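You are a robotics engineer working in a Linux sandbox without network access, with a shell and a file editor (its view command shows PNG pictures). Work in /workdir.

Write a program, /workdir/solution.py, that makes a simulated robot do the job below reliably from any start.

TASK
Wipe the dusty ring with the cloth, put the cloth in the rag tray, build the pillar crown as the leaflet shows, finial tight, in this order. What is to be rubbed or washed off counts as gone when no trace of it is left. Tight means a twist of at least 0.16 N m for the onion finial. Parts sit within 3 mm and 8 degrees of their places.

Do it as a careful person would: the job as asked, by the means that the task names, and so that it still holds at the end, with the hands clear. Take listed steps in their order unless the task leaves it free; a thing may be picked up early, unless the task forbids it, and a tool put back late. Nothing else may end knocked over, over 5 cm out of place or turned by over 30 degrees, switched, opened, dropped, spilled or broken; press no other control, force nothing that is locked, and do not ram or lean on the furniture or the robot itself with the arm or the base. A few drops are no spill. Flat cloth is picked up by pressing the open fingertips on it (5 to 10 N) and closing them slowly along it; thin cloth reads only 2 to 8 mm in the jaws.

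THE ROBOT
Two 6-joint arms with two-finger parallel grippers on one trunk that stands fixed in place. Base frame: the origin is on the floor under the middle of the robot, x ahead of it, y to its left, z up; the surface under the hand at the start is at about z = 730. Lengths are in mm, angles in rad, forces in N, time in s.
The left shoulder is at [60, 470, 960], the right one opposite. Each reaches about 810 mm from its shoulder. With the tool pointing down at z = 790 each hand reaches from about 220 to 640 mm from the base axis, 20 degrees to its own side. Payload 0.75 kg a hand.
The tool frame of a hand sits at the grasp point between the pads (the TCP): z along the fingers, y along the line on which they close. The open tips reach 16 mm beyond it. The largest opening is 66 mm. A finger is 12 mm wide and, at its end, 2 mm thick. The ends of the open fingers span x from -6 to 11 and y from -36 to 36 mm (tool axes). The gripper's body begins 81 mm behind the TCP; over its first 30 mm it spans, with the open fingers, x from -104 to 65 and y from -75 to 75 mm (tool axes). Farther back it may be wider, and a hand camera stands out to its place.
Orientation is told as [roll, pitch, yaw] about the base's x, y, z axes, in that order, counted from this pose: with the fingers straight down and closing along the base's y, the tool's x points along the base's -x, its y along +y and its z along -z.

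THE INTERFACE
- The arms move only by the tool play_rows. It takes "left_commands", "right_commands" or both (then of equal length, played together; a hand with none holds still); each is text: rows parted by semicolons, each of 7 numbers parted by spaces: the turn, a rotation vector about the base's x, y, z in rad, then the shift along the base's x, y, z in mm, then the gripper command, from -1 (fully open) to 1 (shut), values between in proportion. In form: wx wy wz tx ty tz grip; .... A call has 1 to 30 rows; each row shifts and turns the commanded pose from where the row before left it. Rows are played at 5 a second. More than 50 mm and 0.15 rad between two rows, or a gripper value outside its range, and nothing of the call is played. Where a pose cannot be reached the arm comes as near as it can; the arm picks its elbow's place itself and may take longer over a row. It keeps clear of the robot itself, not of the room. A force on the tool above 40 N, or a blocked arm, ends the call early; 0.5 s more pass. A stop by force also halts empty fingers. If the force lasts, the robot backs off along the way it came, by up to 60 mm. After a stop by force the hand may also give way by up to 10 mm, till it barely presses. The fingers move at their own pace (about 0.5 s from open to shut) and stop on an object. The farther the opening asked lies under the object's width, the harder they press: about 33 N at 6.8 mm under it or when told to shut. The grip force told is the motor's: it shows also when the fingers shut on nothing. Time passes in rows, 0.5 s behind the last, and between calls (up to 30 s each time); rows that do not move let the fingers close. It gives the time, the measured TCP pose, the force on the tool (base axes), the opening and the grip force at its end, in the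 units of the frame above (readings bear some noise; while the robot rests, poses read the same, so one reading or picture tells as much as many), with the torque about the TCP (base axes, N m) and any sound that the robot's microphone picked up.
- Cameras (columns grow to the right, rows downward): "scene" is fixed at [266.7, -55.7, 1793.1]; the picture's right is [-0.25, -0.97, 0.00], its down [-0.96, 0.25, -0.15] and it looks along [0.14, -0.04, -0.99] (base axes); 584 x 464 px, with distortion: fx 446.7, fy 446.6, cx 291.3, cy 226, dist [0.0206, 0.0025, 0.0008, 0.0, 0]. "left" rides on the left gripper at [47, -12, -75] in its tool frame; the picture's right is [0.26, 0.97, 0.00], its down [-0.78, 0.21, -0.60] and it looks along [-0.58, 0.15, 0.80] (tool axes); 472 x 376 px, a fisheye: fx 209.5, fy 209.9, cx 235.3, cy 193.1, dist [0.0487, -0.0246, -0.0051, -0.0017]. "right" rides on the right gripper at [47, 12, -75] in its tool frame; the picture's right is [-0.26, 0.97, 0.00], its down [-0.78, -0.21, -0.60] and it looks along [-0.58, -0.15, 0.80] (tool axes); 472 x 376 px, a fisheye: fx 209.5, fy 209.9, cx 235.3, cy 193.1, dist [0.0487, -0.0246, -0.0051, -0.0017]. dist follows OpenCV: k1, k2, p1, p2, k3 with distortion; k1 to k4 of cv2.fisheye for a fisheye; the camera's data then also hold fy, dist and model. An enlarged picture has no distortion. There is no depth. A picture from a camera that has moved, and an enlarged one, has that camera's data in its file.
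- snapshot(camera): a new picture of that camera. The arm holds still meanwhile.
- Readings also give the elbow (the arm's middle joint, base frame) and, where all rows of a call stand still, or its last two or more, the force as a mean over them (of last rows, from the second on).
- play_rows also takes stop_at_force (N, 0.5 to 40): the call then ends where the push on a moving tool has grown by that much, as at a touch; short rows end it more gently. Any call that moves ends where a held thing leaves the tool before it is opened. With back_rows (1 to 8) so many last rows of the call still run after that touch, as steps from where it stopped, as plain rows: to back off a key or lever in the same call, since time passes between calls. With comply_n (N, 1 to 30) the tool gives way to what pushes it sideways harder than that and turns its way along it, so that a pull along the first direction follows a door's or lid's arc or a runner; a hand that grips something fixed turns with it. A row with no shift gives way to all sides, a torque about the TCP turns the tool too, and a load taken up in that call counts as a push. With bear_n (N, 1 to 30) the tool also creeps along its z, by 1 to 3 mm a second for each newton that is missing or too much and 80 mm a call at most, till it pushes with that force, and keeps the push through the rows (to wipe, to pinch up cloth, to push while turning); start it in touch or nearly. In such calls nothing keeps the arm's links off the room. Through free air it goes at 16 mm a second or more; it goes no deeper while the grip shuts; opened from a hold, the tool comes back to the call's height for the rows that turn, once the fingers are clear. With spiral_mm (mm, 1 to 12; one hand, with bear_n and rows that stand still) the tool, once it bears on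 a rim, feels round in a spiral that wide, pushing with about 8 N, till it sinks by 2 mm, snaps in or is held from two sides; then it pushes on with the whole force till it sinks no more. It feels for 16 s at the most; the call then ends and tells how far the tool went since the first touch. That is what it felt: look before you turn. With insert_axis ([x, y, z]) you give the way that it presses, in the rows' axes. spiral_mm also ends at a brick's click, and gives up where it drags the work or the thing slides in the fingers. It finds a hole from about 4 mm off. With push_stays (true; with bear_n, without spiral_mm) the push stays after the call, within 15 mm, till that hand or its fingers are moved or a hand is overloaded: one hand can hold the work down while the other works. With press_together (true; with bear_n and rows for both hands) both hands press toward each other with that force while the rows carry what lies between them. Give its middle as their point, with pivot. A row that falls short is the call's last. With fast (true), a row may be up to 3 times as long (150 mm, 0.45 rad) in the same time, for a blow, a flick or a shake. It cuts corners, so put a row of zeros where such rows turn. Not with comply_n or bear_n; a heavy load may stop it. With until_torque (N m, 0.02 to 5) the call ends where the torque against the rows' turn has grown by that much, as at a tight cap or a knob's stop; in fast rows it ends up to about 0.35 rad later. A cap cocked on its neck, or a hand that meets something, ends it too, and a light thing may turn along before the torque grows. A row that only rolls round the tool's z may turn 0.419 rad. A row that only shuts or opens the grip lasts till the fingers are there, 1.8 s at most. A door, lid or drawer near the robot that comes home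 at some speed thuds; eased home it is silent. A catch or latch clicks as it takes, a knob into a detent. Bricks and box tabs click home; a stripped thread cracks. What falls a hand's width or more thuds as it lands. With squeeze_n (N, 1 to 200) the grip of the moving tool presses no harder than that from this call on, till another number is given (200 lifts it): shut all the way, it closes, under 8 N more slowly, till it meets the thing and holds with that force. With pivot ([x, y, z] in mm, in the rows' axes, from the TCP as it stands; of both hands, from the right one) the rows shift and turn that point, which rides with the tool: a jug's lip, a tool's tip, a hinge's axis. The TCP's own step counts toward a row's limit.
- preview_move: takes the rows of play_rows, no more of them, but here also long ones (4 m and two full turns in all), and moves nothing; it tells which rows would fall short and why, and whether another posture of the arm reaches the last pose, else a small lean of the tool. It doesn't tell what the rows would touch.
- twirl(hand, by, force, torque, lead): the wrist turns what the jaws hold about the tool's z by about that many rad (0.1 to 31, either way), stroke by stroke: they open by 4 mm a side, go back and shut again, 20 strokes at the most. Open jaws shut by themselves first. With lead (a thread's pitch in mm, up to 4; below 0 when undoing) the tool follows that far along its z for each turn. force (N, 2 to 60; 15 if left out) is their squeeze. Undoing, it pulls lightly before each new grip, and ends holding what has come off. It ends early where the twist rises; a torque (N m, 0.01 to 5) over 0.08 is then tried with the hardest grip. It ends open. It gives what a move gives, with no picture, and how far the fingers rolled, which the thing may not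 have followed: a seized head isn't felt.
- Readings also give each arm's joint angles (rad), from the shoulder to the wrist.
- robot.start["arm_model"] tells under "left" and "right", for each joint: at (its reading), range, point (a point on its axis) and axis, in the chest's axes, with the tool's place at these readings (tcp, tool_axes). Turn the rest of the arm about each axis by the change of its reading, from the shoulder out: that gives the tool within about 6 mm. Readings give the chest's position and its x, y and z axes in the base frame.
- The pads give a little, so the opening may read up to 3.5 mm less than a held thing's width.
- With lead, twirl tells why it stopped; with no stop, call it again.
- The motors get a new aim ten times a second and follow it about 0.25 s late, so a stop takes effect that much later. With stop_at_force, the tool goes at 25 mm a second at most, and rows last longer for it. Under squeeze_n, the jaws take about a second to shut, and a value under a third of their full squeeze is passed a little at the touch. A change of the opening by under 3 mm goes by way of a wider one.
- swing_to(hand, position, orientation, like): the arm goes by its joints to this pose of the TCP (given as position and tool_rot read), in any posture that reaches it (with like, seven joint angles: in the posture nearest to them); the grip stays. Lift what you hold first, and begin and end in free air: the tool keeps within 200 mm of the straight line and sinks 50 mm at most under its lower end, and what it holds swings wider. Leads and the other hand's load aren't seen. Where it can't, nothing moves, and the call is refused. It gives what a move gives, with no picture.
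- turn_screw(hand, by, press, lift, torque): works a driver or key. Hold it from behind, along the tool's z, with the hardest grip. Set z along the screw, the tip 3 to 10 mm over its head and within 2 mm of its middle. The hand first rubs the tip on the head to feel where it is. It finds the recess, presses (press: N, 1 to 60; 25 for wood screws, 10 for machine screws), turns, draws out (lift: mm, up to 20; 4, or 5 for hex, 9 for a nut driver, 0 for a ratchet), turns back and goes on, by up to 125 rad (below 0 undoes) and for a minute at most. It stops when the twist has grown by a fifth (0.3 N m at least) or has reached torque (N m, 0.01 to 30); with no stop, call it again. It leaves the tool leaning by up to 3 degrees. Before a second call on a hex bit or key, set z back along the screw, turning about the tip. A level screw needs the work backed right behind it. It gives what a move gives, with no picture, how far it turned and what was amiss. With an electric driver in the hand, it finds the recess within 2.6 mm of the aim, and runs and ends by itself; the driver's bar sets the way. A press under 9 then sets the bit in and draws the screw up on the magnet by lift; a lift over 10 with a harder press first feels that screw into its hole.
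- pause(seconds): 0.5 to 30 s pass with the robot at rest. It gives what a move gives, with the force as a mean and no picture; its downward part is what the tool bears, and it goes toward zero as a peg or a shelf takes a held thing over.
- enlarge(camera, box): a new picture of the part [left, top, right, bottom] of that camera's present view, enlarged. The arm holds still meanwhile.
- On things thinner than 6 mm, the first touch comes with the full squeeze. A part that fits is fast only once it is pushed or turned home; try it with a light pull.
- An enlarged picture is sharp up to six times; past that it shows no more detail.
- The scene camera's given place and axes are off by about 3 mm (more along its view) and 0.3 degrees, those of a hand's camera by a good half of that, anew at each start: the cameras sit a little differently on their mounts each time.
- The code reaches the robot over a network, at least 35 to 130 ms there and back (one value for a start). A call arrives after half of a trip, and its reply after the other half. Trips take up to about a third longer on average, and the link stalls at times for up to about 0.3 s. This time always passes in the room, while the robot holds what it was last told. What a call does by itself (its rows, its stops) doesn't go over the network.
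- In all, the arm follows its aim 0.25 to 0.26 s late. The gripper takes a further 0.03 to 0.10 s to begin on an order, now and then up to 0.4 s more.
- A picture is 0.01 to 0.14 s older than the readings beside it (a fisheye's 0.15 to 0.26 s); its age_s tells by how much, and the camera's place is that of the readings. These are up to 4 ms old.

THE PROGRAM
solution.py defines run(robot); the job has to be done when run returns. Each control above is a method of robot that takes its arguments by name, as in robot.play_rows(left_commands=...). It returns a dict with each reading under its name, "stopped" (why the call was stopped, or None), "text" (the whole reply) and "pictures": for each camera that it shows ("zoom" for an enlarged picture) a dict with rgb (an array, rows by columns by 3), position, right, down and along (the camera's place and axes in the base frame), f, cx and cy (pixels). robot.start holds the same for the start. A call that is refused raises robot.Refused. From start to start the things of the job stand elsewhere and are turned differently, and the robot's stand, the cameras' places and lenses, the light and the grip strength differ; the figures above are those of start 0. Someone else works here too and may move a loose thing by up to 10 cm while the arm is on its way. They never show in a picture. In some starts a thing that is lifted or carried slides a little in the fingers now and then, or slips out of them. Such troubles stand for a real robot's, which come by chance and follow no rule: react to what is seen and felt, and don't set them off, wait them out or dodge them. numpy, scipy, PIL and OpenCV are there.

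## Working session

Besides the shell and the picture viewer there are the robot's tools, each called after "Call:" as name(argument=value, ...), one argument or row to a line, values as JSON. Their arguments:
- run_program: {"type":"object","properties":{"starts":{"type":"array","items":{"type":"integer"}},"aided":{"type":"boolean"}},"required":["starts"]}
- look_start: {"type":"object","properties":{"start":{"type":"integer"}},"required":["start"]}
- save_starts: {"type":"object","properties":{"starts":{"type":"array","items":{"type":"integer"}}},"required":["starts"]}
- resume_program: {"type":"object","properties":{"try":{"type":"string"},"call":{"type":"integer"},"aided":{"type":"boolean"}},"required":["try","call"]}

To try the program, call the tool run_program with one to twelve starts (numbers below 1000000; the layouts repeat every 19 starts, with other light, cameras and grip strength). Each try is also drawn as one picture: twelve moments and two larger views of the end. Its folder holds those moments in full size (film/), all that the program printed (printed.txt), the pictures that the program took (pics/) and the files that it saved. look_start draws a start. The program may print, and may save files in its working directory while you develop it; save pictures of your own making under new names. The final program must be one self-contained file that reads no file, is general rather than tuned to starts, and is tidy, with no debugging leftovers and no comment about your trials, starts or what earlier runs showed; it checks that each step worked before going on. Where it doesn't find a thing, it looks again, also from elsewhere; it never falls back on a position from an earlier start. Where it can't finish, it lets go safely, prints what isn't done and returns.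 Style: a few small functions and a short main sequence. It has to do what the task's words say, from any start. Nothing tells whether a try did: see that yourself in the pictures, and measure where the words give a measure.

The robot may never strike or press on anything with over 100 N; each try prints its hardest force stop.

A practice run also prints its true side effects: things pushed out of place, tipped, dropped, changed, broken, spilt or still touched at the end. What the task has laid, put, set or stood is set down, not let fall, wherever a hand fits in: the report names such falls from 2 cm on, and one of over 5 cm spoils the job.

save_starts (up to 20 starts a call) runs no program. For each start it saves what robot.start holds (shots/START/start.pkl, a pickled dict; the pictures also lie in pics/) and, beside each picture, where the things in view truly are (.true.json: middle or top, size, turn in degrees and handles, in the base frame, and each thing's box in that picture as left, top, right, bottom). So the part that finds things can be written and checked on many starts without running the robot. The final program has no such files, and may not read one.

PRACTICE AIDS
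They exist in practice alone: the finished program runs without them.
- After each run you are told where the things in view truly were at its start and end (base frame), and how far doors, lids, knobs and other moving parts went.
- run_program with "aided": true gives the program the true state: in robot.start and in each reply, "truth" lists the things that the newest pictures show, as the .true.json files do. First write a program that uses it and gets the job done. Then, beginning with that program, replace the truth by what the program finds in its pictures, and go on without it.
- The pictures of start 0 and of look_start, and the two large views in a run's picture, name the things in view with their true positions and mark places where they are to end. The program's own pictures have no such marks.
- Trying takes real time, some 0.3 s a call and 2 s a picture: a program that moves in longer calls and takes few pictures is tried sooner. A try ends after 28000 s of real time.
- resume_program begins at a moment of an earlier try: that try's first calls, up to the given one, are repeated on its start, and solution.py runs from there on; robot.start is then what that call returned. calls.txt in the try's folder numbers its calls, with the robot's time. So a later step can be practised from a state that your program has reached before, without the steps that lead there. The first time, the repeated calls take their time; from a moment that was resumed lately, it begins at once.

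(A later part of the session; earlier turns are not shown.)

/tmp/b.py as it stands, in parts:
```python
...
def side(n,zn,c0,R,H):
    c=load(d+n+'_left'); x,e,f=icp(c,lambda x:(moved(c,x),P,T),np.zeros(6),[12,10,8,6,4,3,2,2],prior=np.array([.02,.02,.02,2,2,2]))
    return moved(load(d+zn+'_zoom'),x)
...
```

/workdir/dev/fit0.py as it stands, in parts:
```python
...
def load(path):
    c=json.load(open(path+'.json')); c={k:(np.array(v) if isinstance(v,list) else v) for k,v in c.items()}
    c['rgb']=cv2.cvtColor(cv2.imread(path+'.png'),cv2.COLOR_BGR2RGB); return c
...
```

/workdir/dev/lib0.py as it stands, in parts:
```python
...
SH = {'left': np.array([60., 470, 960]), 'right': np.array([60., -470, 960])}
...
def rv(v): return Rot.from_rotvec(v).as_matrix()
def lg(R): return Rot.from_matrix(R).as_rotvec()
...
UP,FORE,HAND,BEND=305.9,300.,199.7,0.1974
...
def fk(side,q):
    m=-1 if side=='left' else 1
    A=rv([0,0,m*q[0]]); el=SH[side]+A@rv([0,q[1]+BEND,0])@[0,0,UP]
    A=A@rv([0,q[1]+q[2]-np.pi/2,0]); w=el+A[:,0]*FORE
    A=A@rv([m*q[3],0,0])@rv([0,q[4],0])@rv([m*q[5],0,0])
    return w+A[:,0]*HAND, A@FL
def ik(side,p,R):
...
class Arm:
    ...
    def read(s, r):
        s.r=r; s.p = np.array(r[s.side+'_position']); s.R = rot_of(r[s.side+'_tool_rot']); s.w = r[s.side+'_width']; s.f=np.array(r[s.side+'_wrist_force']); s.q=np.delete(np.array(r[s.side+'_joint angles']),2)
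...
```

View /tmp/a.png

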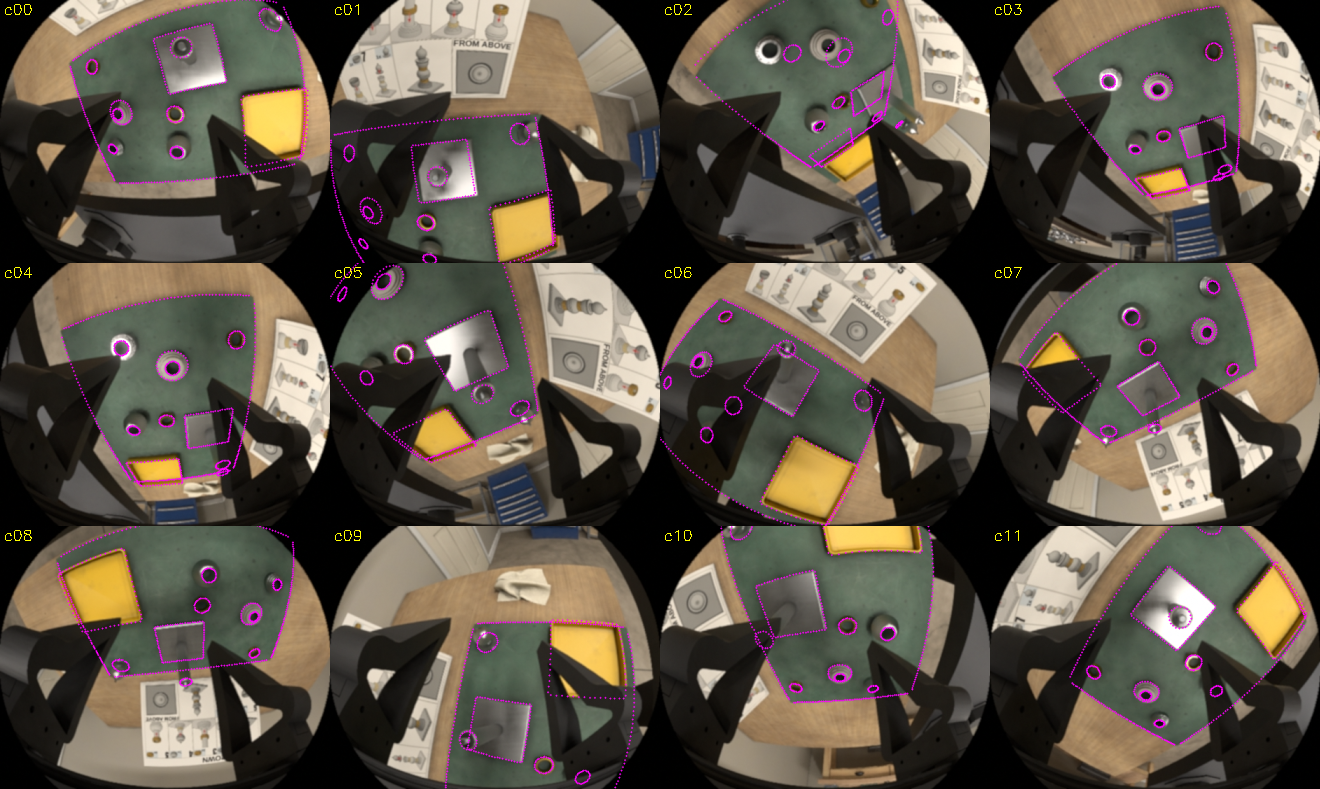

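```bash
cd /workdir; cat > dev/cal2.py <<'E'
exec(open('dev/fit0.py').read())
def frames(side,q):
    m=-1 if side=='left' else 1; out=[]
    A=rv([0,0,m*q[0]]); out.append((SH[side],m*A[:,2])); out.append((SH[side],A[:,1])); el=SH[side]+A@rv([0,q[1]+BEND,0])@[0,0,UP]; out.append((el,A[:,1]))
    A=A@rv([0,q[1]+q[2]-np.pi/2,0]); w=el+A[:,0]*FORE; out.append((w,m*A[:,0]))
    A=A@rv([m*q[3],0,0]); out.append((w,A[:,1])); A=A@rv([0,q[4],0]); out.append((w,m*A[:,0]))
    return out
def grav(side,q):
    F=frames(side,q); p,R=fk(side,q); el,w=F[2][0],F[3][0]
    M=[(1,.8,SH[side]*.35+el*.65),(2,.75,(el+w)/2),(5,.85,p+R@[-8,0,-125])]
    return np.array([sum(np.cross(c-o,[0,0,-9.81*m/1000])@a for k,m,c in M if k>=j) for j,(o,a) in enumerate(F)])
for mode in (0,1,2,3):
  print('MODE',mode)
  for s in (4,23,42):
    D=pickle.load(open(f'/tmp/cal{s}.pkl','rb'))
    for side in('left','right'):
        d=[e for e in D if e[0]==side and np.abs(e[5][:3]).max()<30 and np.abs(e[5][3:]).max()<.12]
        def res(y):
            r=[]
            for _,q,p,R,c,x,qc in d:
                g=grav(side,q); dq=y[:6]+(y[12:18]*g if mode in(1,3) else 0)+(y[18:24]*np.tanh(g/.03) if mode==3 else 0)
                p0,R_0=fk(side,q); p1,R1=fk(side,q+dq); dR=R1@R_0.T
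                cp=p1+dR@(c['position']-p0)+R1@y[6:9]+(y[24:27] if mode>=2 else 0); cR=rv(R1@y[9:12])@dR
                # compare at a point 250 mm in front of the camera
                v=c['along']*250
                r.append(np.r_[(cp+cR@v)-(c['position']+x[:3]+rv(x[3:])@v),np.degrees(lg(cR@rv(x[3:]).T))*3])
            return np.r_[np.ravel(r),y*np.r_[[10]*6,[.5]*3,[200]*3,[20]*6,[20]*6,[.1]*3]]
        o=least_squares(res,np.zeros(27),loss='soft_l1',x_scale='jac'); r=o.fun[:-27].reshape(-1,6); y=o.x
        print(s,side[0],len(d),'rms',np.sqrt((r**2).mean(0)).round(1),'off',np.degrees(y[:6]).round(1),'cam',y[6:9].round(1),np.degrees(y[9:12]).round(1),np.degrees(y[13:17]).round(1) if mode in(1,3) else '',np.degrees(y[19:24]).round(1) if mode==3 else '',y[24:].round(0) if mode>=2 else '')
E
python3 dev/cal2.py
```

```text
MODE 0
4 l 12 rms [1.2 2.3 2.9 3.5 1.2 2.2] off [ 0.8  0.5 -0.8 -2.9  1.2 -1.6] cam [ 0.4  0.5 -1.6] [-0.2 -0.1 -0. ]   
4 r 13 rms [2.5 4.2 1.7 1.8 1.4 1.7] off [-1.8  0.5 -1.   4.3  2.  -2.2] cam [ 0.3  0.3 -2.6] [-0.  -0.4 -0. ]   
23 l 10 rms [1.3 2.1 3.2 3.9 1.1 1.8] off [ 0.8  0.8 -0.9 -3.1  1.1 -1.5] cam [ 1.1  0.7 -1.2] [-0.1 -0.4 -0. ]   
23 r 13 rms [1.9 3.2 1.5 1.4 1.2 1.2] off [-1.9  0.4 -0.8  4.4  2.  -2.4] cam [ 1.2  2.4 -2.5] [ 0.  -0.5 -0. ]   
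42 l 10 rms [1.8 2.2 3.2 3.8 1.1 2. ] off [ 0.7  0.8 -1.  -3.   1.2 -1.5] cam [-1.3  1.9  1.5] [-0.2 -0.4 -0. ]   
42 r 12 rms [1.2 2.6 1.3 1.4 0.8 1.1] off [-1.7  0.6 -0.9  4.4  1.8 -2.4] cam [ 2.2 -0.3 -2.9] [ 0.1 -0.2  0. ]   
MODE 1
4 l 12 rms [1.2 2.3 2.9 3.5 1.2 2.2] off [ 0.8  0.8 -1.2 -2.9  1.2 -1.6] cam [ 0.4  0.4 -1.8] [-0.2 -0.1 -0. ] [-0.   0.1 -0.1 -0.4]  
4 r 13 rms [2.7 4.3 1.6 1.6 1.3 1.4] off [-1.9  0.6 -0.6  4.7  2.  -2.4] cam [ 0.2 -0.1 -2.7] [ 0.1 -0.2 -0. ] [-0.  -0.1  1.9  0.1]  
23 l 10 rms [1.5 1.8 2.8 3.7 1.3 1.7] off [ 0.8  1.1 -0.  -3.2  1.2 -1.4] cam [ 1.1  0.5 -1.4] [-0.1 -0.3 -0. ] [-0.  -0.3  0.7 -0.8]  
23 r 13 rms [2.1 3.3 1.4 1.2 1.1 0.9] off [-2.   0.5  0.5  4.8  2.1 -2.6] cam [ 1.4  2.1 -3. ] [ 0.2 -0.3 -0. ] [ 0.  -0.4  1.3  0.1]  
42 l 10 rms [2.  2.  2.9 3.6 1.2 2. ] off [ 0.7  1.5 -0.  -3.1  1.3 -1.5] cam [-1.2  1.6  0.9] [-0.2 -0.4 -0. ] [-0.1 -0.3  0.  -0.6]  
42 r 12 rms [1.4 2.6 1.2 1.3 0.8 0.9] off [-1.8  0.6 -0.   4.6  2.  -2.5] cam [ 2.  -0.3 -2.6] [ 0.2 -0.2  0. ] [-0.  -0.3  0.9  0.2]  
MODE 2
4 l 12 rms [1.1 2.3 2.9 3.5 1.1 2.2] off [ 0.9  0.2 -0.  -2.9  1.  -1.5] cam [ 0.4  0.4 -1. ] [-0.2 -0.1 -0. ]   [ 3. -1.  2.]
4 r 13 rms [2.3 4.4 1.6 1.4 1.4 1.5] off [-1.4 -0.1 -0.7  4.3  2.1 -1.8] cam [-0.3  0.3 -4.1] [-0.3 -0.3 -0. ]   [ 5. -3. -5.]
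23 l 10 rms [1.1 1.8 3.3 3.9 1.1 1.7] off [ 1.1  0.6 -0.2 -3.   0.9 -1.2] cam [ 0.6  0.6 -0.4] [-0.  -0.3 -0. ]   [4. 0. 3.]
23 r 13 rms [1.8 3.3 1.4 1.2 1.1 1.1] off [-1.4 -0.1 -0.5  4.4  2.  -2. ] cam [ 0.6  2.6 -3.3] [-0.1 -0.4 -0. ]   [ 5. -3. -3.]
42 l 10 rms [1.7 2.  3.2 3.7 0.7 1.9] off [ 1.   0.5 -0.2 -2.9  0.9 -1.2] cam [-1.8  2.1  2.8] [-0.1 -0.4 -0. ]   [ 4. -0.  3.]
42 r 12 rms [1.2 2.8 1.1 1.  0.7 0.8] off [-1.  -0.  -0.5  4.4  1.7 -1.7] cam [ 0.6  0.1 -2.3] [-0.1 -0.1 -0. ]   [ 6. -6. -2.]
MODE 3
4 l 12 rms [1.1 2.1 2.8 3.3 1.2 2.1] off [ 0.9 -0.6 -0.7 -3.   0.9 -1.4] cam [ 0.2  0.4 -0. ] [-0.1 -0.1 -0. ] [ 0.1  0.4  0.9 -2.1] [-0.2 -0.2  0.   0.3 -0.3] [ 4. -3.  1.]
4 r 13 rms [2.3 4.3 1.5 1.5 1.3 1.2] off [-1.4 -0.3 -0.4  4.7  1.8 -2. ] cam [-0.8 -0.2 -3.5] [-0.  -0.2 -0. ] [ 0.   0.   1.8 -1.5] [-0.1 -0.1 -0.   0.6 -0.4] [ 6. -3. -4.]
23 l 10 rms [1.2 1.5 3.  3.5 1.  1.7] off [ 1.1 -0.4  1.  -3.2  0.9 -1. ] cam [0.4 0.4 0.2] [ 0.  -0.3 -0. ] [ 0.1 -0.2  0.6 -1.6] [-0.1  0.2  0.1  0.1 -0.4] [ 5. -2.  2.]
23 r 13 rms [1.7 3.2 1.3 1.3 1.  0.7] off [-1.4 -0.4  0.4  4.7  1.8 -2.1] cam [ 0.3  2.2 -3. ] [ 0.  -0.3 -0. ] [ 0.  -0.3  0.7 -1.2] [-0.1  0.1  0.1  0.5 -0.4] [ 6. -3. -4.]
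42 l 10 rms [1.9 1.7 2.8 3.2 0.9 1.8] off [ 1.1  0.3  0.9 -3.1  0.8 -1. ] cam [-2.1  1.5  4.2] [-0.  -0.4 -0. ] [ 0.  -0.3  0.5 -1.9] [ 0.1  0.2  0.1  0.2 -0.2] [ 5. -1.  5.]
42 r 12 rms [1.  2.5 0.9 1.1 0.8 0.6] off [-0.8 -0.3 -0.4  4.6  1.4 -1.5] cam [-0.1 -0.3 -2.3] [ 0.  -0.1 -0. ] [ 0.   0.   0.4 -2.4] [-0.1 -0.1  0.3  0.8 -0.1] [ 8. -7. -3.]
```

```bash
cd /workdir; cat > dev/cal3.py <<'E'
src=open('dev/cal2.py').read().split('for mode in')[0]; exec(src)
for s in (42,):
    D=pickle.load(open(f'/tmp/cal{s}.pkl','rb'))
    for side in('left','right'):
        for i,(sd,q,p,R,c,x,qc) in enumerate(D):
            if sd!=side or np.abs(x[:3]).max()>30: continue
            p0,R_0=fk(side,q)
            pt=c['position']+x[:3]+rv(x[3:])@(p-c['position']); Rt=rv(x[3:])@R
            dq=ik(side,pt,Rt)-ik(side,p,R); dq=(dq+np.pi)%(2*np.pi)-np.pi
            print(i,side[0],q,'|',np.degrees(dq).round(1),'|',grav(side,q)[1:],'| fk',(p0-p).round(1),np.degrees(lg(R_0@R.T)).round(1))
E
python3 dev/cal3.py
```

```text
0 l [ 0.87  0.61  1.01 -0.26  1.46 -2.77] | [ 0.9  1.1 -1.3 -3.   1.8 -1.1] | [ 8.18  3.57  0.14 -0.03  0.01] | fk [ 0.8  0.5 -0.1] [ 0.1 -0.  -0. ]
1 l [ 0.85  0.61  1.18 -0.6   0.65 -2.16] | [-0.4 -1.8  2.9  0.3 -3.8 -2.9] | [ 8.51  3.9   0.18  0.29 -0.01] | fk [-0.1 -0.7 -0.5] [ 0.1 -0.  -0.1]
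5 l [ 0.67  0.62  1.09 -0.04  1.15 -1.42] | [ 0.4  1.7 -2.5 -2.   2.2 -1.7] | [ 8.4   3.75 -0.04  0.18 -0.02] | fk [-0.  -0.3  0.1] [ 0.1 -0.1 -0. ]
6 l [ 1.1   0.67  1.09 -0.84  1.23 -1.4 ] | [ 0.6  1.9 -2.6 -2.3  1.4 -2.4] | [ 8.52  3.67  0.38  0.03 -0.01] | fk [-0.4 -0.5 -0.7] [ 0.   0.  -0.1]
7 l [ 0.84  0.29  1.42 -0.04  1.45  0.13] | [ 0.7  1.6 -1.9 -3.6  1.2 -1.9] | [ 6.63  3.62  0.03  0.05 -0.  ] | fk [ 0.5 -0.1 -0.4] [ 0.   0.1 -0.1]
8 l [ 1.02  0.38  1.29 -0.03  1.36  0.66] | [ 0.1  1.2 -1.5 -3.2  1.6 -2.3] | [7.17 3.71 0.06 0.12 0.  ] | fk [-0.2 -0.6 -0.1] [-0. -0. -0.]
9 l [0.74 0.45 1.59 1.3  0.38 1.08] | [  1.5   1.2  -2.6 -10.5   0.6   6.3] | [ 7.53  3.7  -0.16  0.05  0.03] | fk [-0.2 -0.6 -0.4] [ 0.  -0.1 -0. ]
10 l [ 0.87  0.67  0.95 -0.02  1.48  2.04] | [ 0.6  0.5 -0.2 -3.   0.8 -1.5] | [8.43 3.6  0.07 0.   0.  ] | fk [-0.3 -0.6 -0.2] [-0.1  0.  -0.1]
11 l [0.66 0.67 0.94 0.05 1.28 2.68] | [ 1.2  0.7 -0.6 -3.4  1.7 -1.8] | [8.55 3.71 0.   0.1  0.  ] | fk [ 0.4 -0.4  0.1] [-0.1 -0.1  0. ]
12 l [ 0.95  0.06  1.93 -0.37  0.81  2.7 ] | [ 0.4  0.9 -0.6 -3.   1.  -1.4] | [5.1  3.46 0.19 0.13 0.03] | fk [ 0.3 -0.4  0.1] [ 0.1 -0.  -0. ]
13 r [ 0.45  0.48  1.3  -0.05  1.27 -1.52] | [-2.6  0.5 -1.2  4.9  2.2 -3. ] | [ 7.58  3.59 -0.04  0.06 -0.01] | fk [0.1 0.3 0.1] [ 0. -0.  0.]
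14 r [ 0.75  0.24  1.7  -0.08  1.21 -1.14] | [-2.4  0.7 -1.9  4.7  2.5 -3.4] | [ 6.08  3.38 -0.01  0.02 -0.  ] | fk [-0.1  0.3 -0.3] [-0.   0.   0.1]
16 r [ 0.57  0.37  1.51  0.3   1.22 -1.03] | [-2.4 -0.  -0.3  4.5  1.9 -3.1] | [ 6.93  3.52 -0.22  0.05  0.01] | fk [ 0.5 -0.2  0.2] [ 0.1  0.1 -0. ]
17 r [ 0.87 -0.28  2.1  -0.34  1.13 -0.84] | [-2.1  0.6 -1.1  4.8  1.6 -2.7] | [ 3.15  3.65  0.13  0.14 -0.02] | fk [ 0.6  0.1 -0.2] [-0.1  0.1 -0. ]
18 r [ 0.99  0.38  1.29  0.03  1.35 -0.67] | [-2.4 -0.8  0.6  4.6  1.6 -3.3] | [ 7.17  3.72 -0.06  0.13 -0.  ] | fk [-0.2  0.5 -0.3] [-0.1 -0.1  0.2]
19 r [ 0.5   0.36  1.42  0.42  1.36 -0.61] | [-1.6  0.6 -1.6  4.   2.6 -2.2] | [ 6.96  3.59 -0.27  0.04  0.02] | fk [ 0.4  0.2 -0.3] [ 0.  -0.1  0.1]
20 r [ 0.68  0.13  1.66  0.19  1.32 -0.42] | [-2.4  0.5 -1.3  4.9  2.3 -2.8] | [ 5.65  3.61 -0.14  0.08  0.01] | fk [ 0.1  0.2 -0.1] [-0.   0.1  0. ]
21 r [ 0.81  0.26  1.44  0.03  1.45 -0.13] | [-2.4 -0.8  0.6  4.8  1.3 -3.2] | [ 6.42  3.64 -0.03  0.07  0.  ] | fk [ 0.1  0.3 -0.1] [-0.1  0.   0.1]
22 r [0.61 0.67 1.1  0.85 1.24 1.39] | [-2.1  0.1 -0.8  4.2  3.  -2.8] | [ 8.5   3.65 -0.39  0.02  0.01] | fk [-0.2  0.5 -0.1] [-0.  -0.2  0.1]
23 r [0.08 0.32 2.05 1.7  1.04 1.47] | [-1.8  0.8 -1.8  3.1  2.2 -1.4] | [ 5.88  2.73 -0.37 -0.41 -0.04] | fk [ 0.3  0.1 -0.6] [ 0. -0.  0.]
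24 r [0.45 0.33 1.89 1.76 0.5  1.52] | [-2.8  0.9 -0.7  3.9  3.7 -1.7] | [ 6.49  3.31 -0.24 -0.26 -0.03] | fk [ 0.7  0.3 -0. ] [-0.  -0.2 -0.1]
25 r [0.64 0.56 1.2  0.61 0.64 2.15] | [-2.4  0.3 -0.8  5.9  2.7 -3.4] | [ 8.32  3.94 -0.18  0.31  0.01] | fk [0.2 0.3 0.2] [ 0.1 -0.  -0. ]
```

```bash
cd /workdir
cat > /tmp/t.py <<'E'
src=open('dev/cal2.py').read().split('for mode in')[0]; exec(src)
for side in ('left','right'):
  for j in range(6):
    X=[];Y=[]
    for s in (4,23,42):
        rec=[r for r in pickle.load(open(f'runs/016_start{s}/rec.pkl','rb'))[:-1] if r[0]==side]
        for a,b in zip(rec,rec[1:]):
            dq=b[1][j]-a[1][j]
            if abs(dq)<.03: continue
            g=grav(side,b[1])[j]; sg=np.sign(dq); X.append([1,g,sg,sg*abs(g),dq]); Y.append(b[5][j]-b[1][j])
    X=np.array(X);Y=np.array(Y)
    for cols in ([0,2],[1,2],[1,2,3],[1,2,3,4]):
        if j==0 and 1 in cols: continue
        w=np.linalg.lstsq(X[:,cols],Y,rcond=None)[0]; print(side[0],j,cols,(w*1000).round(2),'rms',(np.std(X[:,cols]@w-Y)*1000).round(1))
E
python3 /tmp/t.py; python3 -c "
import pickle
s=pickle.load(open('/workdir/shots/4/start.pkl','rb')); print(s.keys()); print([j['range'] for j in s['arm_model']['left']['joints']] if 'joints' in s['arm_model']['left'] else s['arm_model']['left'])"
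```

```text
l 0 [0, 2] [-0.22  2.43] rms 1.3
l 1 [0, 2] [-22.02  17.46] rms 3.4
l 1 [1, 2] [-3.43 21.75] rms 1.8
l 1 [1, 2, 3] [-3.6  16.37  0.87] rms 1.5
l 1 [1, 2, 3, 4] [-3.54 10.79  1.38  5.75] rms 1.3
l 2 [0, 2] [-5.11 10.29] rms 2.2
l 2 [1, 2] [-1.42 10.25] rms 2.2
l 2 [1, 2, 3] [-1.43 19.65 -2.6 ] rms 2.1
l 2 [1, 2, 3, 4] [-1.41  9.34 -0.15  2.98] rms 1.9
l 3 [0, 2] [-0.28  4.83] rms 4.5
l 3 [1, 2] [-14.35   3.58] rms 4.1
l 3 [1, 2, 3] [-17.96   3.93  -5.5 ] rms 4.1
l 3 [1, 2, 3, 4] [-15.83   3.45  -4.22   0.9 ] rms 4.1
l 4 [0, 2] [-1.06  6.12] rms 2.6
l 4 [1, 2] [-14.98   5.55] rms 2.1
l 4 [1, 2, 3] [-17.01   5.96  -5.36] rms 2.0
l 4 [1, 2, 3, 4] [-16.34   5.66  -4.71   0.68] rms 2.0
l 5 [0, 2] [2.5 2.5] rms 4.2
l 5 [1, 2] [-12.29   4.98] rms 4.2
l 5 [1, 2, 3] [  -4.31    6.19 -123.06] rms 4.0
l 5 [1, 2, 3, 4] [   2.63    6.87 -139.41   -0.92] rms 4.0
r 0 [0, 2] [0.25 3.44] rms 1.4
r 1 [0, 2] [-21.88  15.67] rms 4.0
r 1 [1, 2] [-3.33 19.08] rms 2.1
r 1 [1, 2, 3] [-3.46 13.07  0.94] rms 1.9
r 1 [1, 2, 3, 4] [-3.52  9.83  1.27  3.56] rms 1.8
r 2 [0, 2] [-3.43 10.09] rms 2.7
r 2 [1, 2] [-0.97  9.98] rms 2.7
r 2 [1, 2, 3] [-0.92  3.89  1.73] rms 2.7
r 2 [1, 2, 3, 4] [-0.92  1.7   2.16  1.74] rms 2.6
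r 3 [0, 2] [1.43 6.3 ] rms 4.7
r 3 [1, 2] [-9.22  5.17] rms 4.6
r 3 [1, 2, 3] [-4.57  4.02  9.38] rms 4.6
r 3 [1, 2, 3, 4] [-5.57  3.45  4.95  2.  ] rms 4.5
r 4 [0, 2] [-1.3   4.24] rms 2.9
r 4 [1, 2] [-7.33  5.22] rms 2.7
r 4 [1, 2, 3] [-19.79   3.6   19.22] rms 2.6
r 4 [1, 2, 3, 4] [-22.2    2.61  22.69   2.37] rms 2.5
r 5 [0, 2] [2.51 2.51] rms 3.8
r 5 [1, 2] [-5.07  4.99] rms 3.8
r 5 [1, 2, 3] [-31.38   5.78 -59.79] rms 3.8
r 5 [1, 2, 3, 4] [-47.17   4.32 -37.23   3.36] rms 3.6
dict_keys(['stopped', 'text', 't', 'left_position', 'left_tool_rot', 'left_wrist_force', 'left_ft_torque', 'left_width', 'left_finger_force', 'left_joint angles', 'left_elbow', 'right_position', 'right_tool_rot', 'right_wrist_force', 'right_ft_torque', 'right_width', 'right_finger_force', 'right_joint angles', 'right_elbow', 'chest position', 'chest axes', 'pictures', 'arm_model'])
{'at': [0.23405, 0.10943, 0.0, 1.6167, -0.00175, 1.42471, 0.23161], 'range': [[-3.05433, 3.05433], [-1.81514, 1.22173], [0.0, 0.0], [0.03491, 3.10669], [-3.05433, 3.05433], [-1.8326, 2.19911], [-3.05433, 3.05433]], 'point': [[60.0, 470.0, -48.1], [60.0, 470.0, 0.0], [60.0, 470.0, 0.0], [149.5, 448.7, 291.7], [341.7, 402.9, 260.7], [437.8, 380.0, 245.3], [436.9, 380.4, 140.5]], 'axis': [[0.0, 0.0, -1.0], [0.2319, 0.9728, 0.0], [0.0, 0.0, 0.0], [0.2319, 0.9728, 0.0], [-0.961, 0.2291, 0.1548], [0.2321, 0.9727, 0.0017], [0.0087, -0.0038, 1.0]], 'slides': [False, False, False, False, False, False, False], 'tcp': [436.1, 380.7, 45.5], 'tool_axes': [[-1.0, 0.0018, 0.0079], [0.0018, 1.0, 0.0038], [-0.0079, 0.0038, -1.0]]}
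```

```bash
cd /workdir; mkdir -p src; cat > src/a_base.py <<'E'
"""Wipe the dusty ring, lay the cloth in the tray and build the pillar crown.

The left hand builds. The right hand wipes and passes on what the left cannot reach.
Lengths are in mm; poses are (position, rotation matrix) in the base frame.
"""
import cv2
import numpy as np
from scipy.ndimage import map_coordinates
from scipy.optimize import least_squares
from scipy.spatial.transform import Rotation

EX, EY, UP = np.eye(3)
TABLE, BOARD = 730.0, 742.0
BOARD_SIZE, TRAY_SIZE, PLATE_SIZE = (560, 400), (160, 160), (120, 120)


class Trouble(Exception):
    """A step did not work."""


# ---------------------------------------------------------------- geometry

def turn(vector):
    return cv2.Rodrigues(np.array(vector, float))[0]


def turn_of(matrix):
    return Rotation.from_matrix(matrix).as_rotvec()


def norm(v):
    return np.linalg.norm(v, axis=-1)


def unit(v):
    return v / (norm(v)[..., None] + 1e-12)


def level(p, z=0.0):
    return np.array([p[0], p[1], z])


def heading(degrees):
    return np.array([np.cos(np.radians(degrees)), np.sin(np.radians(degrees)), 0])


def angle(a, b):
    return np.degrees(np.arccos(np.clip(unit(a) @ unit(b), -1, 1)))


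def align(a, b):
    """The shortest rotation that takes direction a to direction b."""
    return turn(unit(np.cross(a, b)) * np.radians(angle(a, b)))


def tool(azimuth, tilt, roll=0):
    """Fingers leaning by tilt toward azimuth (degrees); at roll 0 the camera is below them."""
    a, t, r = np.radians([azimuth, tilt, roll])
    return turn(UP * a) @ turn(-EY * t) @ np.diag([-1.0, 1, -1]) @ turn(UP * r)


def corners(centre, size, yaw):
    signs = np.array([[1, 1, 0], [-1, 1, 0], [-1, -1, 0], [1, -1, 0]])
    return centre + (signs * [size[0] / 2, size[1] / 2, 0]) @ turn(UP * yaw).T


E
cat > src/b_arm.py <<'E'
# ---------------------------------------------------------------- arms

UPPER_ARM, FOREARM, HAND, ELBOW_BEND = 305.9, 300.0, 199.7, 0.1974
FLANGE = np.array([[0, 0, 1.0], [0, 1, 0], [-1, 0, 0]])
WIDE_OPEN = 66.0


class Arm:
    """One arm: kinematics, calibration, and motion that allows for droop and friction."""

    def __init__(self, robot, side):
        self.robot, self.side = robot, side
        self.sign = 1 if side == 'left' else -1
        self.shoulder = np.array([60.0, 470.0 * self.sign, 960.0])
        self.errors = np.zeros(15)  # joint offsets, shoulder shift, camera shift, camera turn
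        self.lean = np.zeros(6)     # the way each joint last moved
        self.opening = WIDE_OPEN
        self.read(robot.start)
        self.lens = robot.start['pictures'][side]
        p, R = self.forward(self.q)
        self.mount = R.T @ (self.lens['position'] - p), R.T @ axes_of(self.lens)

    def read(self, reply):
        self.q = np.delete(reply[self.side + '_joint angles'], 2)
        self.width = reply[self.side + '_width']
        self.force = np.array(reply[self.side + '_wrist_force'])
        return reply

    def forward(self, q):
        m = -self.sign
        waist = turn(UP * m * q[0])
        elbow = self.shoulder + waist @ turn(EY * (q[1] + ELBOW_BEND)) @ UP * UPPER_ARM
        fore = waist @ turn(EY * (q[1] + q[2] - np.pi / 2))
        hand = fore @ turn(EX * m * q[3]) @ turn(EY * q[4]) @ turn(EX * m * q[5])
        return elbow + fore[:, 0] * FOREARM + hand[:, 0] * HAND, hand @ FLANGE

    def pose(self, q=None, errors=None):
        """Where the tool truly is when the joints read q."""
        e = self.errors if errors is None else errors
        p, R = self.forward((self.q if q is None else q) + e[:6])
        return p + e[6:9], R

    def camera(self, q=None, errors=None):
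        e = self.errors if errors is None else errors
        p, R = self.pose(q, e)
        return p + R @ (self.mount[0] + e[9:12]), R @ turn(e[12:15]) @ self.mount[1]

    def solve(self, p, R):
        """Joint readings that bring the tool to a pose, or None out of reach."""
        d = p - self.errors[6:9] - R[:, 2] * HAND - self.shoulder
        span, m = norm(d), -self.sign
        if not 150 < span < UPPER_ARM + FOREARM - 2:
            return None
        azimuth, rise = np.arctan2(d[1], d[0]), np.arcsin(d[2] / span)
        a = np.arccos((UPPER_ARM ** 2 + span ** 2 - FOREARM ** 2) / (2 * UPPER_ARM * span))
        b = np.arccos((FOREARM ** 2 + span ** 2 - UPPER_ARM ** 2) / (2 * FOREARM * span))
        lift = np.pi / 2 - rise - a - ELBOW_BEND
        M = (turn(UP * azimuth) @ turn(EY * (b - rise))).T @ R @ FLANGE.T
        wrist = m * np.arctan2(M[1, 0], -M[2, 0]), np.arccos(np.clip(M[0, 0], -1, 1)), m * np.arctan2(M[0, 1], M[0, 2])
        return np.array([m * azimuth, lift, b - rise + np.pi / 2 - lift, *wrist]) - self.errors[:6]

    def lead(self, q, lean):
        """How far the command must lie beyond q to outweigh droop and friction."""
        load = 5.7 * np.sin(q[1] + ELBOW_BEND) + 3.9 * np.sin(q[1] + q[2])
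        droop = np.array([0, -3.45 * load, -4.4, 0, 0, 0])
        friction = np.array([2.0, 9.5 + 1.1 * abs(load), 8.0, 2.5, 3.5, 2.5])
        return (droop + friction * lean) / 1000

    def rows(self, path):
        """Command rows that take the joints through path."""
        rows, last = [], self.q
        p0, R0 = self.forward(last + self.lead(last, self.lean))
        for q in path:
            moving = np.abs(q - last) > 4e-4
            self.lean = np.where(moving, np.sign(q - last), self.lean)
            last = np.where(moving, q, last)
            p1, R1 = self.forward(q + self.lead(q, self.lean))
            step = np.r_[turn_of(R1 @ R0.T), p1 - p0]
            parts = int(max(norm(step[:3]) / 0.148, norm(step[3:]) / 49)) + 1
            rows += [step / parts] * parts
            p0, R0 = p1, R1
        return rows

    def play(self, rows, **options):
        grip = 1 - 2 * self.opening / WIDE_OPEN
        for first in range(0, len(rows), 30):
            text = ';'.join(' '.join('%.5f' % v for v in (*row, grip)) for row in rows[first:first + 30])
            reply = self.read(self.robot.play_rows(**{self.side + '_commands': text}, **options))
            if reply['stopped']:
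                self.lean[:] = 0
                break
        return reply

    def follow(self, path, **options):
        reply = self.play(self.rows(path), **options)
        if reply['stopped'] and not options:
            raise Trouble(reply['stopped'])
        return reply

    def joint_path(self, start, goal):
        fine = [self.forward(q) for q in np.linspace(start, goal, 7)]
        steps = [max(norm(b[0] - a[0]) / 40, norm(turn_of(b[1] @ a[1].T)) / 0.13) for a, b in zip(fine, fine[1:])]
        count = int(max(6 * max(steps), np.abs(goal - start).max() / 0.17)) + 1
        return list(np.linspace(start, goal, count + 1)[1:])

    def line(self, start, goal, step):
        """Joint path along a straight line between two poses, or None where it has no way."""
        shift, spin = goal[0] - start[0], turn_of(goal[1] @ start[1].T)
        count = int(max(norm(shift) / step, norm(spin) * 250 / step)) + 1
        path = [self.solve(start[0] + shift * t, turn(spin * t) @ start[1]) for t in np.linspace(0, 1, count + 1)[1:]]
        return None if any(q is None for q in path) else path

    def swing(self, goal):
        self.follow(self.joint_path(self.q, goal) + [goal])

    def move(self, p, R=None, step=20, within=None):
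        """Go straight to a pose; with within, correct until the tool rests that near to it."""
        R = self.pose()[1] if R is None else R
        path = self.line(self.pose(), (p, R), step)
        if path is None:
            raise Trouble('the %s hand cannot reach %s' % (self.side, np.round(p)))
        self.follow(path)
        for _ in range(4 if within else 0):
            if norm(self.pose()[0] - p) < within:
                break
            self.follow(path[-1:])

    def grip(self, opening, **options):
        self.opening = opening
        self.play([np.zeros(6)] * 2, **options)

    def look(self):
        return View(self.robot.snapshot(camera=self.side)['pictures'][self.side], self.camera())


E
cat > src/c_view.py <<'E'
# ---------------------------------------------------------------- pictures

def axes_of(picture):
    return np.array([picture['right'], picture['down'], picture['along']]).T


class View:
    """A picture with the pose and the lens of its camera."""

    def __init__(self, picture, pose=None):
        self.rgb = np.asarray(picture['rgb'], np.float32)
        self.eye, self.axes = pose or (np.array(picture['position']), axes_of(picture))
        self.focal = np.array([picture['f'], picture.get('fy') or picture['f']])
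        self.middle = np.array([picture['cx'], picture['cy']])
        self.fisheye = picture.get('model') == 'fisheye'
        self.k = np.zeros(4) if picture.get('dist') is None else picture['dist']
        self.size = np.array(self.rgb.shape[1::-1])

    def project(self, points, pose=None):
        eye, axes = pose or (self.eye, self.axes)
        d = (points - eye) @ axes
        off, k = norm(d[..., :2]) + 1e-9, self.k
        if self.fisheye:
            t = np.minimum(np.arctan2(off, d[..., 2]), 1.35)
            radius = t * (1 + t ** 2 * (k[0] + t ** 2 * (k[1] + t ** 2 * (k[2] + t ** 2 * k[3]))))
        else:
            t = off / np.maximum(d[..., 2], 1)
            radius = t * (1 + t ** 2 * (k[0] + t ** 2 * k[1]))
        return d[..., :2] * (radius / off)[..., None] * self.focal + self.middle


E
cat > dev/load.py <<'E'
import glob,pickle,json,sys,os
os.chdir('/workdir')
for f in sorted(glob.glob('src/[a-y]_*.py')): exec(compile(open(f).read(),f,'exec'))
np.set_printoptions(precision=2, suppress=True, linewidth=170)
class Fake:
    def __init__(s,n): s.start=pickle.load(open(f'shots/{n}/start.pkl','rb'))
def truth_at(s):
    t={}
    for c in ['scene','left','right']:
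        for th in json.load(open(f'shots/{s%19}/pics/000_{c}.true.json'))['things']:
            if 'centre' in th: t[(th['name'],tuple(th['centre']))]=th
    return list(t.values())
def draw(v,P,s=2,col=(255,0,255),im=None,pose=None):
    if im is None: im=cv2.resize(v.rgb[...,::-1].astype(np.uint8),None,fx=s,fy=s,interpolation=cv2.INTER_CUBIC)
    for u in v.project(np.reshape(P,(-1,3)),pose):
        if np.abs(u).max()<3000: cv2.circle(im,(int(round((u[0]+.5)*s-.5)),int(round((u[1]+.5)*s-.5))),1 if s>1.5 else 0,col,-1)
    return im
def sheet(ims,cols,out='/tmp/a.png',sc=1):
    H=max(i.shape[0] for i in ims);W=max(i.shape[1] for i in ims); S=np.zeros((-(-len(ims)//cols)*H,cols*W,3),np.uint8)
    for k,i in enumerate(ims): S[k//cols*H:k//cols*H+i.shape[0],k%cols*W:k%cols*W+i.shape[1]]=i
    cv2.imwrite(out,cv2.resize(S,None,fx=sc,fy=sc,interpolation=cv2.INTER_AREA))
E
cat > /tmp/t.py <<'E'
exec(open('/workdir/dev/load.py').read())
g=np.random.default_rng(0)
for side in('left','right'):
    A=Arm(Fake(4),side); m=A.sign; v=View(A.lens); dark=cv2.dilate((cv2.blur(v.rgb.max(2),(5,5))<55).astype(np.uint8),np.ones((9,9)))
    yy,xx=np.mgrid[:376,:472]; dark[(yy>215)&((xx<190)|(xx>290))]=1; dark[yy>330]=1
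    K=corners(np.array([445,70,742.]),BOARD_SIZE,-np.pi/2)
    P=np.vstack([np.linspace(K[i],K[(i+1)%4],20) for i in range(4)]); T=np.repeat(unit(np.roll(K,-1,0)-K),20,0)
    sc=np.r_[[.04]*6,[6]*3,[2]*3,[.003]*3]
    az=lambda p:np.degrees(np.arctan2(p[1]-470*m,p[0]-60))
    C=[]
    while len(C)<250:
        p=np.array([g.uniform(280,580),m*g.uniform(-30,330),g.uniform(965,1040)]).round(-1)
        a=(round(az(p)+g.uniform(-100,100),-1),round(g.uniform(0,80),-1),round(g.uniform(-180,180),-1)); R=tool(*a); q=A.solve(p,R)
        if q is None or not .45<q[4]<1.8 or abs(q[3])>1.9 or abs(q[5])>2.2 or norm(p-R[:,2]*HAND-A.shoulder)>560 or (p+R@[-104,0,-81])[2]<945: continue
        cam=A.camera(q); u=v.project(P,cam); ok=(u>5).all(1)&(u<v.size-6).all(1); ok[ok]=dark[u[ok,1].astype(int),u[ok,0].astype(int)]==0
        if (ok.reshape(4,20).sum(1)>=7).sum()<4: continue
        t=unit(v.project(P+T,cam)-u); n=t[:,::-1]*[1,-1]
        J=np.array([((v.project(P,A.camera(q,np.eye(15)[i]*sc*1e-3))-u)*n).sum(1)[ok]*1e3 for i in range(15)]).T
        C.append((p,a,q,J.T@J/1.5**2))
    W=[]
    while len(W)<60:
        p=np.array([g.uniform(300,600),m*g.uniform(-100,380),g.uniform(760,920)]); R=tool(az(p)+g.uniform(-90,90),g.choice([0,45,45]));q=A.solve(p,R)
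        if q is None or q[4]<.3: continue
        p0=A.pose(q)[0]; W.append(np.array([(A.pose(q,np.eye(15)[i]*sc*1e-3)[0]-p0)*1e3 for i in range(15)]).T)
    W=np.vstack(W); Q=W.T@W/60
    cost=lambda S:np.sqrt(np.trace(np.linalg.solve(np.eye(15)+sum(C[i][3] for i in S),Q)))
    S=list(range(5))
    for it in range(4):
        for k in range(5): S[k]=min(range(len(C)),key=lambda i:cost(S[:k]+[i]+S[k+1:])+(9 if i in S[:k]+S[k+1:] else 0))
    print(side,cost(S))
    for i in sorted(S,key=lambda i:C[i][2][5]): print(C[i][0],C[i][1],C[i][2])
    for nm,p,R in(('park',[306,642,1020],tool(35,0)),) if m==1 else (('park',[253,-700,1020],tool(-50,0)),): print(nm,A.solve(np.array(p,float),R))
E
python3 /tmp/t.py
```

```text
left 1.4043094099516242
[420. 170. 990.] (np.float64(-50.0), 0.0, 110.0) [ 0.69  0.39  1.26 -0.    1.49 -2.1 ]
[ 310.   10. 1030.] (np.float64(-0.0), 60.0, 160.0) [ 1.4   0.42  1.42 -1.09  1.3  -1.07]
[ 410.  230. 1000.] (np.float64(-130.0), 60.0, -110.0) [ 0.23  0.47  1.43  0.91  1.78 -0.19]
[320. 290. 990.] (np.float64(-40.0), 10.0, -20.0) [ 0.59 -0.22  2.06  0.02  1.13  0.24]
[ 380.  320. 1040.] (np.float64(-50.0), 50.0, -170.0) [ 0.15 -0.4   2.28  0.86  0.74  1.74]
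park [-0.61 -0.19  1.91 -0.    1.42  0.  ]
right 1.255679164111361
[ 300. -220. 1020.] (np.float64(10.0), 50.0, -160.0) [ 1.19 -0.32  2.28 -0.98  0.9  -1.24]
[ 300. -290. 1000.] (np.float64(80.0), 40.0, 60.0) [ 0.24 -0.38  2.32  0.76  1.03 -0.46]
[ 360. -180. 1000.] (np.float64(130.0), 60.0, 180.0) [0.37 0.37 1.6  0.96 1.63 1.06]
[320. -30. 990.] (np.float64(30.0), 30.0, 60.0) [ 1.15  0.26  1.55 -0.38  0.93  1.84]
[ 560. -300.  980.] (np.float64(50.0), 40.0, -180.0) [0.17 0.28 1.63 0.64 0.77 2.08]
park [-0.87 -0.18  1.91  0.    1.42  0.  ]
```

```bash
cd /workdir; cat > dev/z1.py <<'E'
import pickle
PARK = np.array([-0.7, -0.19, 1.91, 0, 1.42, 0])
LOOKOUTS = np.array([[0.15, -0.4, 2.28, 0.86, 0.74, 1.74], [0.59, -0.22, 2.06, 0.0, 1.13, 0.24], [0.23, 0.42, 1.43, 0.91, 1.7, -0.19],
                     [0.69, 0.36, 1.26, 0.0, 1.49, -2.1], [1.3, 0.38, 1.42, -1.09, 1.3, -1.07]])
def zoom(robot,v,P):
    u=v.project(P); lo=np.maximum(u.min(0),0); hi=np.minimum(u.max(0),v.size-1)
    return robot.enlarge(camera='scene',box=[int(x) for x in (*lo,*hi)])['pictures']['zoom']
def run(robot):
    np.set_printoptions(precision=1,suppress=True)
    arms=[Arm(robot,s) for s in('left','right')]; rec={'cal':[]}
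    for a in arms: a.swing(PARK)
    r=robot.snapshot(camera='scene'); rec['scene']=r['pictures']['scene']; v=View(rec['scene'])
    f=cv2.blur(v.rgb,(3,3)); m=((f[...,1]-f[...,0])/(f.sum(2)+40)>.02).astype(np.uint8)
    n,lab,st,_=cv2.connectedComponentsWithStats(m); k=1+st[1:,4].argmax(); ys,xs=np.nonzero(lab==k)
    d=np.c_[(xs-v.middle[0])/v.focal[0],(ys-v.middle[1])/v.focal[1],np.ones(len(xs))]@v.axes.T; X=v.eye+d*((742-v.eye[2])/d[:,2:])
    c=(X.min(0)+X.max(0))/2
    rec['zoom']=[zoom(robot,v,corners(c,(440,620),0))]+[zoom(robot,v,corners(c+[0,s*140,0],(440,340),0)) for s in(1,-1)]
    err=[]
    for a in arms:
        for q in LOOKOUTS:
            a.swing(q); err.append(a.pose()[0]-a.pose(q)[0]); rec['cal'].append((a.side,a.q,robot.snapshot(camera=a.side)['pictures'][a.side]))
        a.swing(PARK)
    print(np.abs(err).max(0),np.mean(err,0))
    rec['start']={k:v for k,v in robot.start.items()}
    pickle.dump(rec,open('rec.pkl','wb'))
E
cat > dev/mk.sh <<'E'
#!/bin/bash
cat /workdir/src/[a-y]_*.py "$@" > /workdir/solution.py
E
chmod +x dev/mk.sh; dev/mk.sh dev/z1.py; cat > /tmp/t.py <<'E'
exec(open('/workdir/dev/load.py').read()); exec(open('dev/z1.py').read())
A=Arm(Fake(4),'left'); Q=[A.q,PARK,*LOOKOUTS,PARK]
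H=np.array([[0,33,16],[0,-33,16],[-104,0,-81],[-104,0,-125],[65,0,-81],[0,75,-81],[0,-75,-81]])
for a,b in zip(Q,Q[1:]):
    path=A.joint_path(a,b); P=np.array([A.forward(q)[0]+H@A.forward(q)[1].T for q in path]); print(len(path),P.min((0,1)),P.max((0,1)))
E
python3 /tmp/t.py
```

```text
10 [239.06 342.23 992.21] [ 539.67  729.7  1146.76]
16 [250.17 291.21 989.62] [ 430.26  717.93 1146.68]
20 [248.67 231.37 967.9 ] [ 416.58  458.63 1136.71]
9 [262.78 193.04 963.64] [ 570.34  365.39 1122.36]
21 [320.1  103.49 962.92] [ 565.64  317.5  1137.18]
10 [203.42 -31.46 981.59] [ 469.    231.19 1141.72]
27 [234.41  -4.41 994.55] [ 519.56  729.7  1146.76]
```

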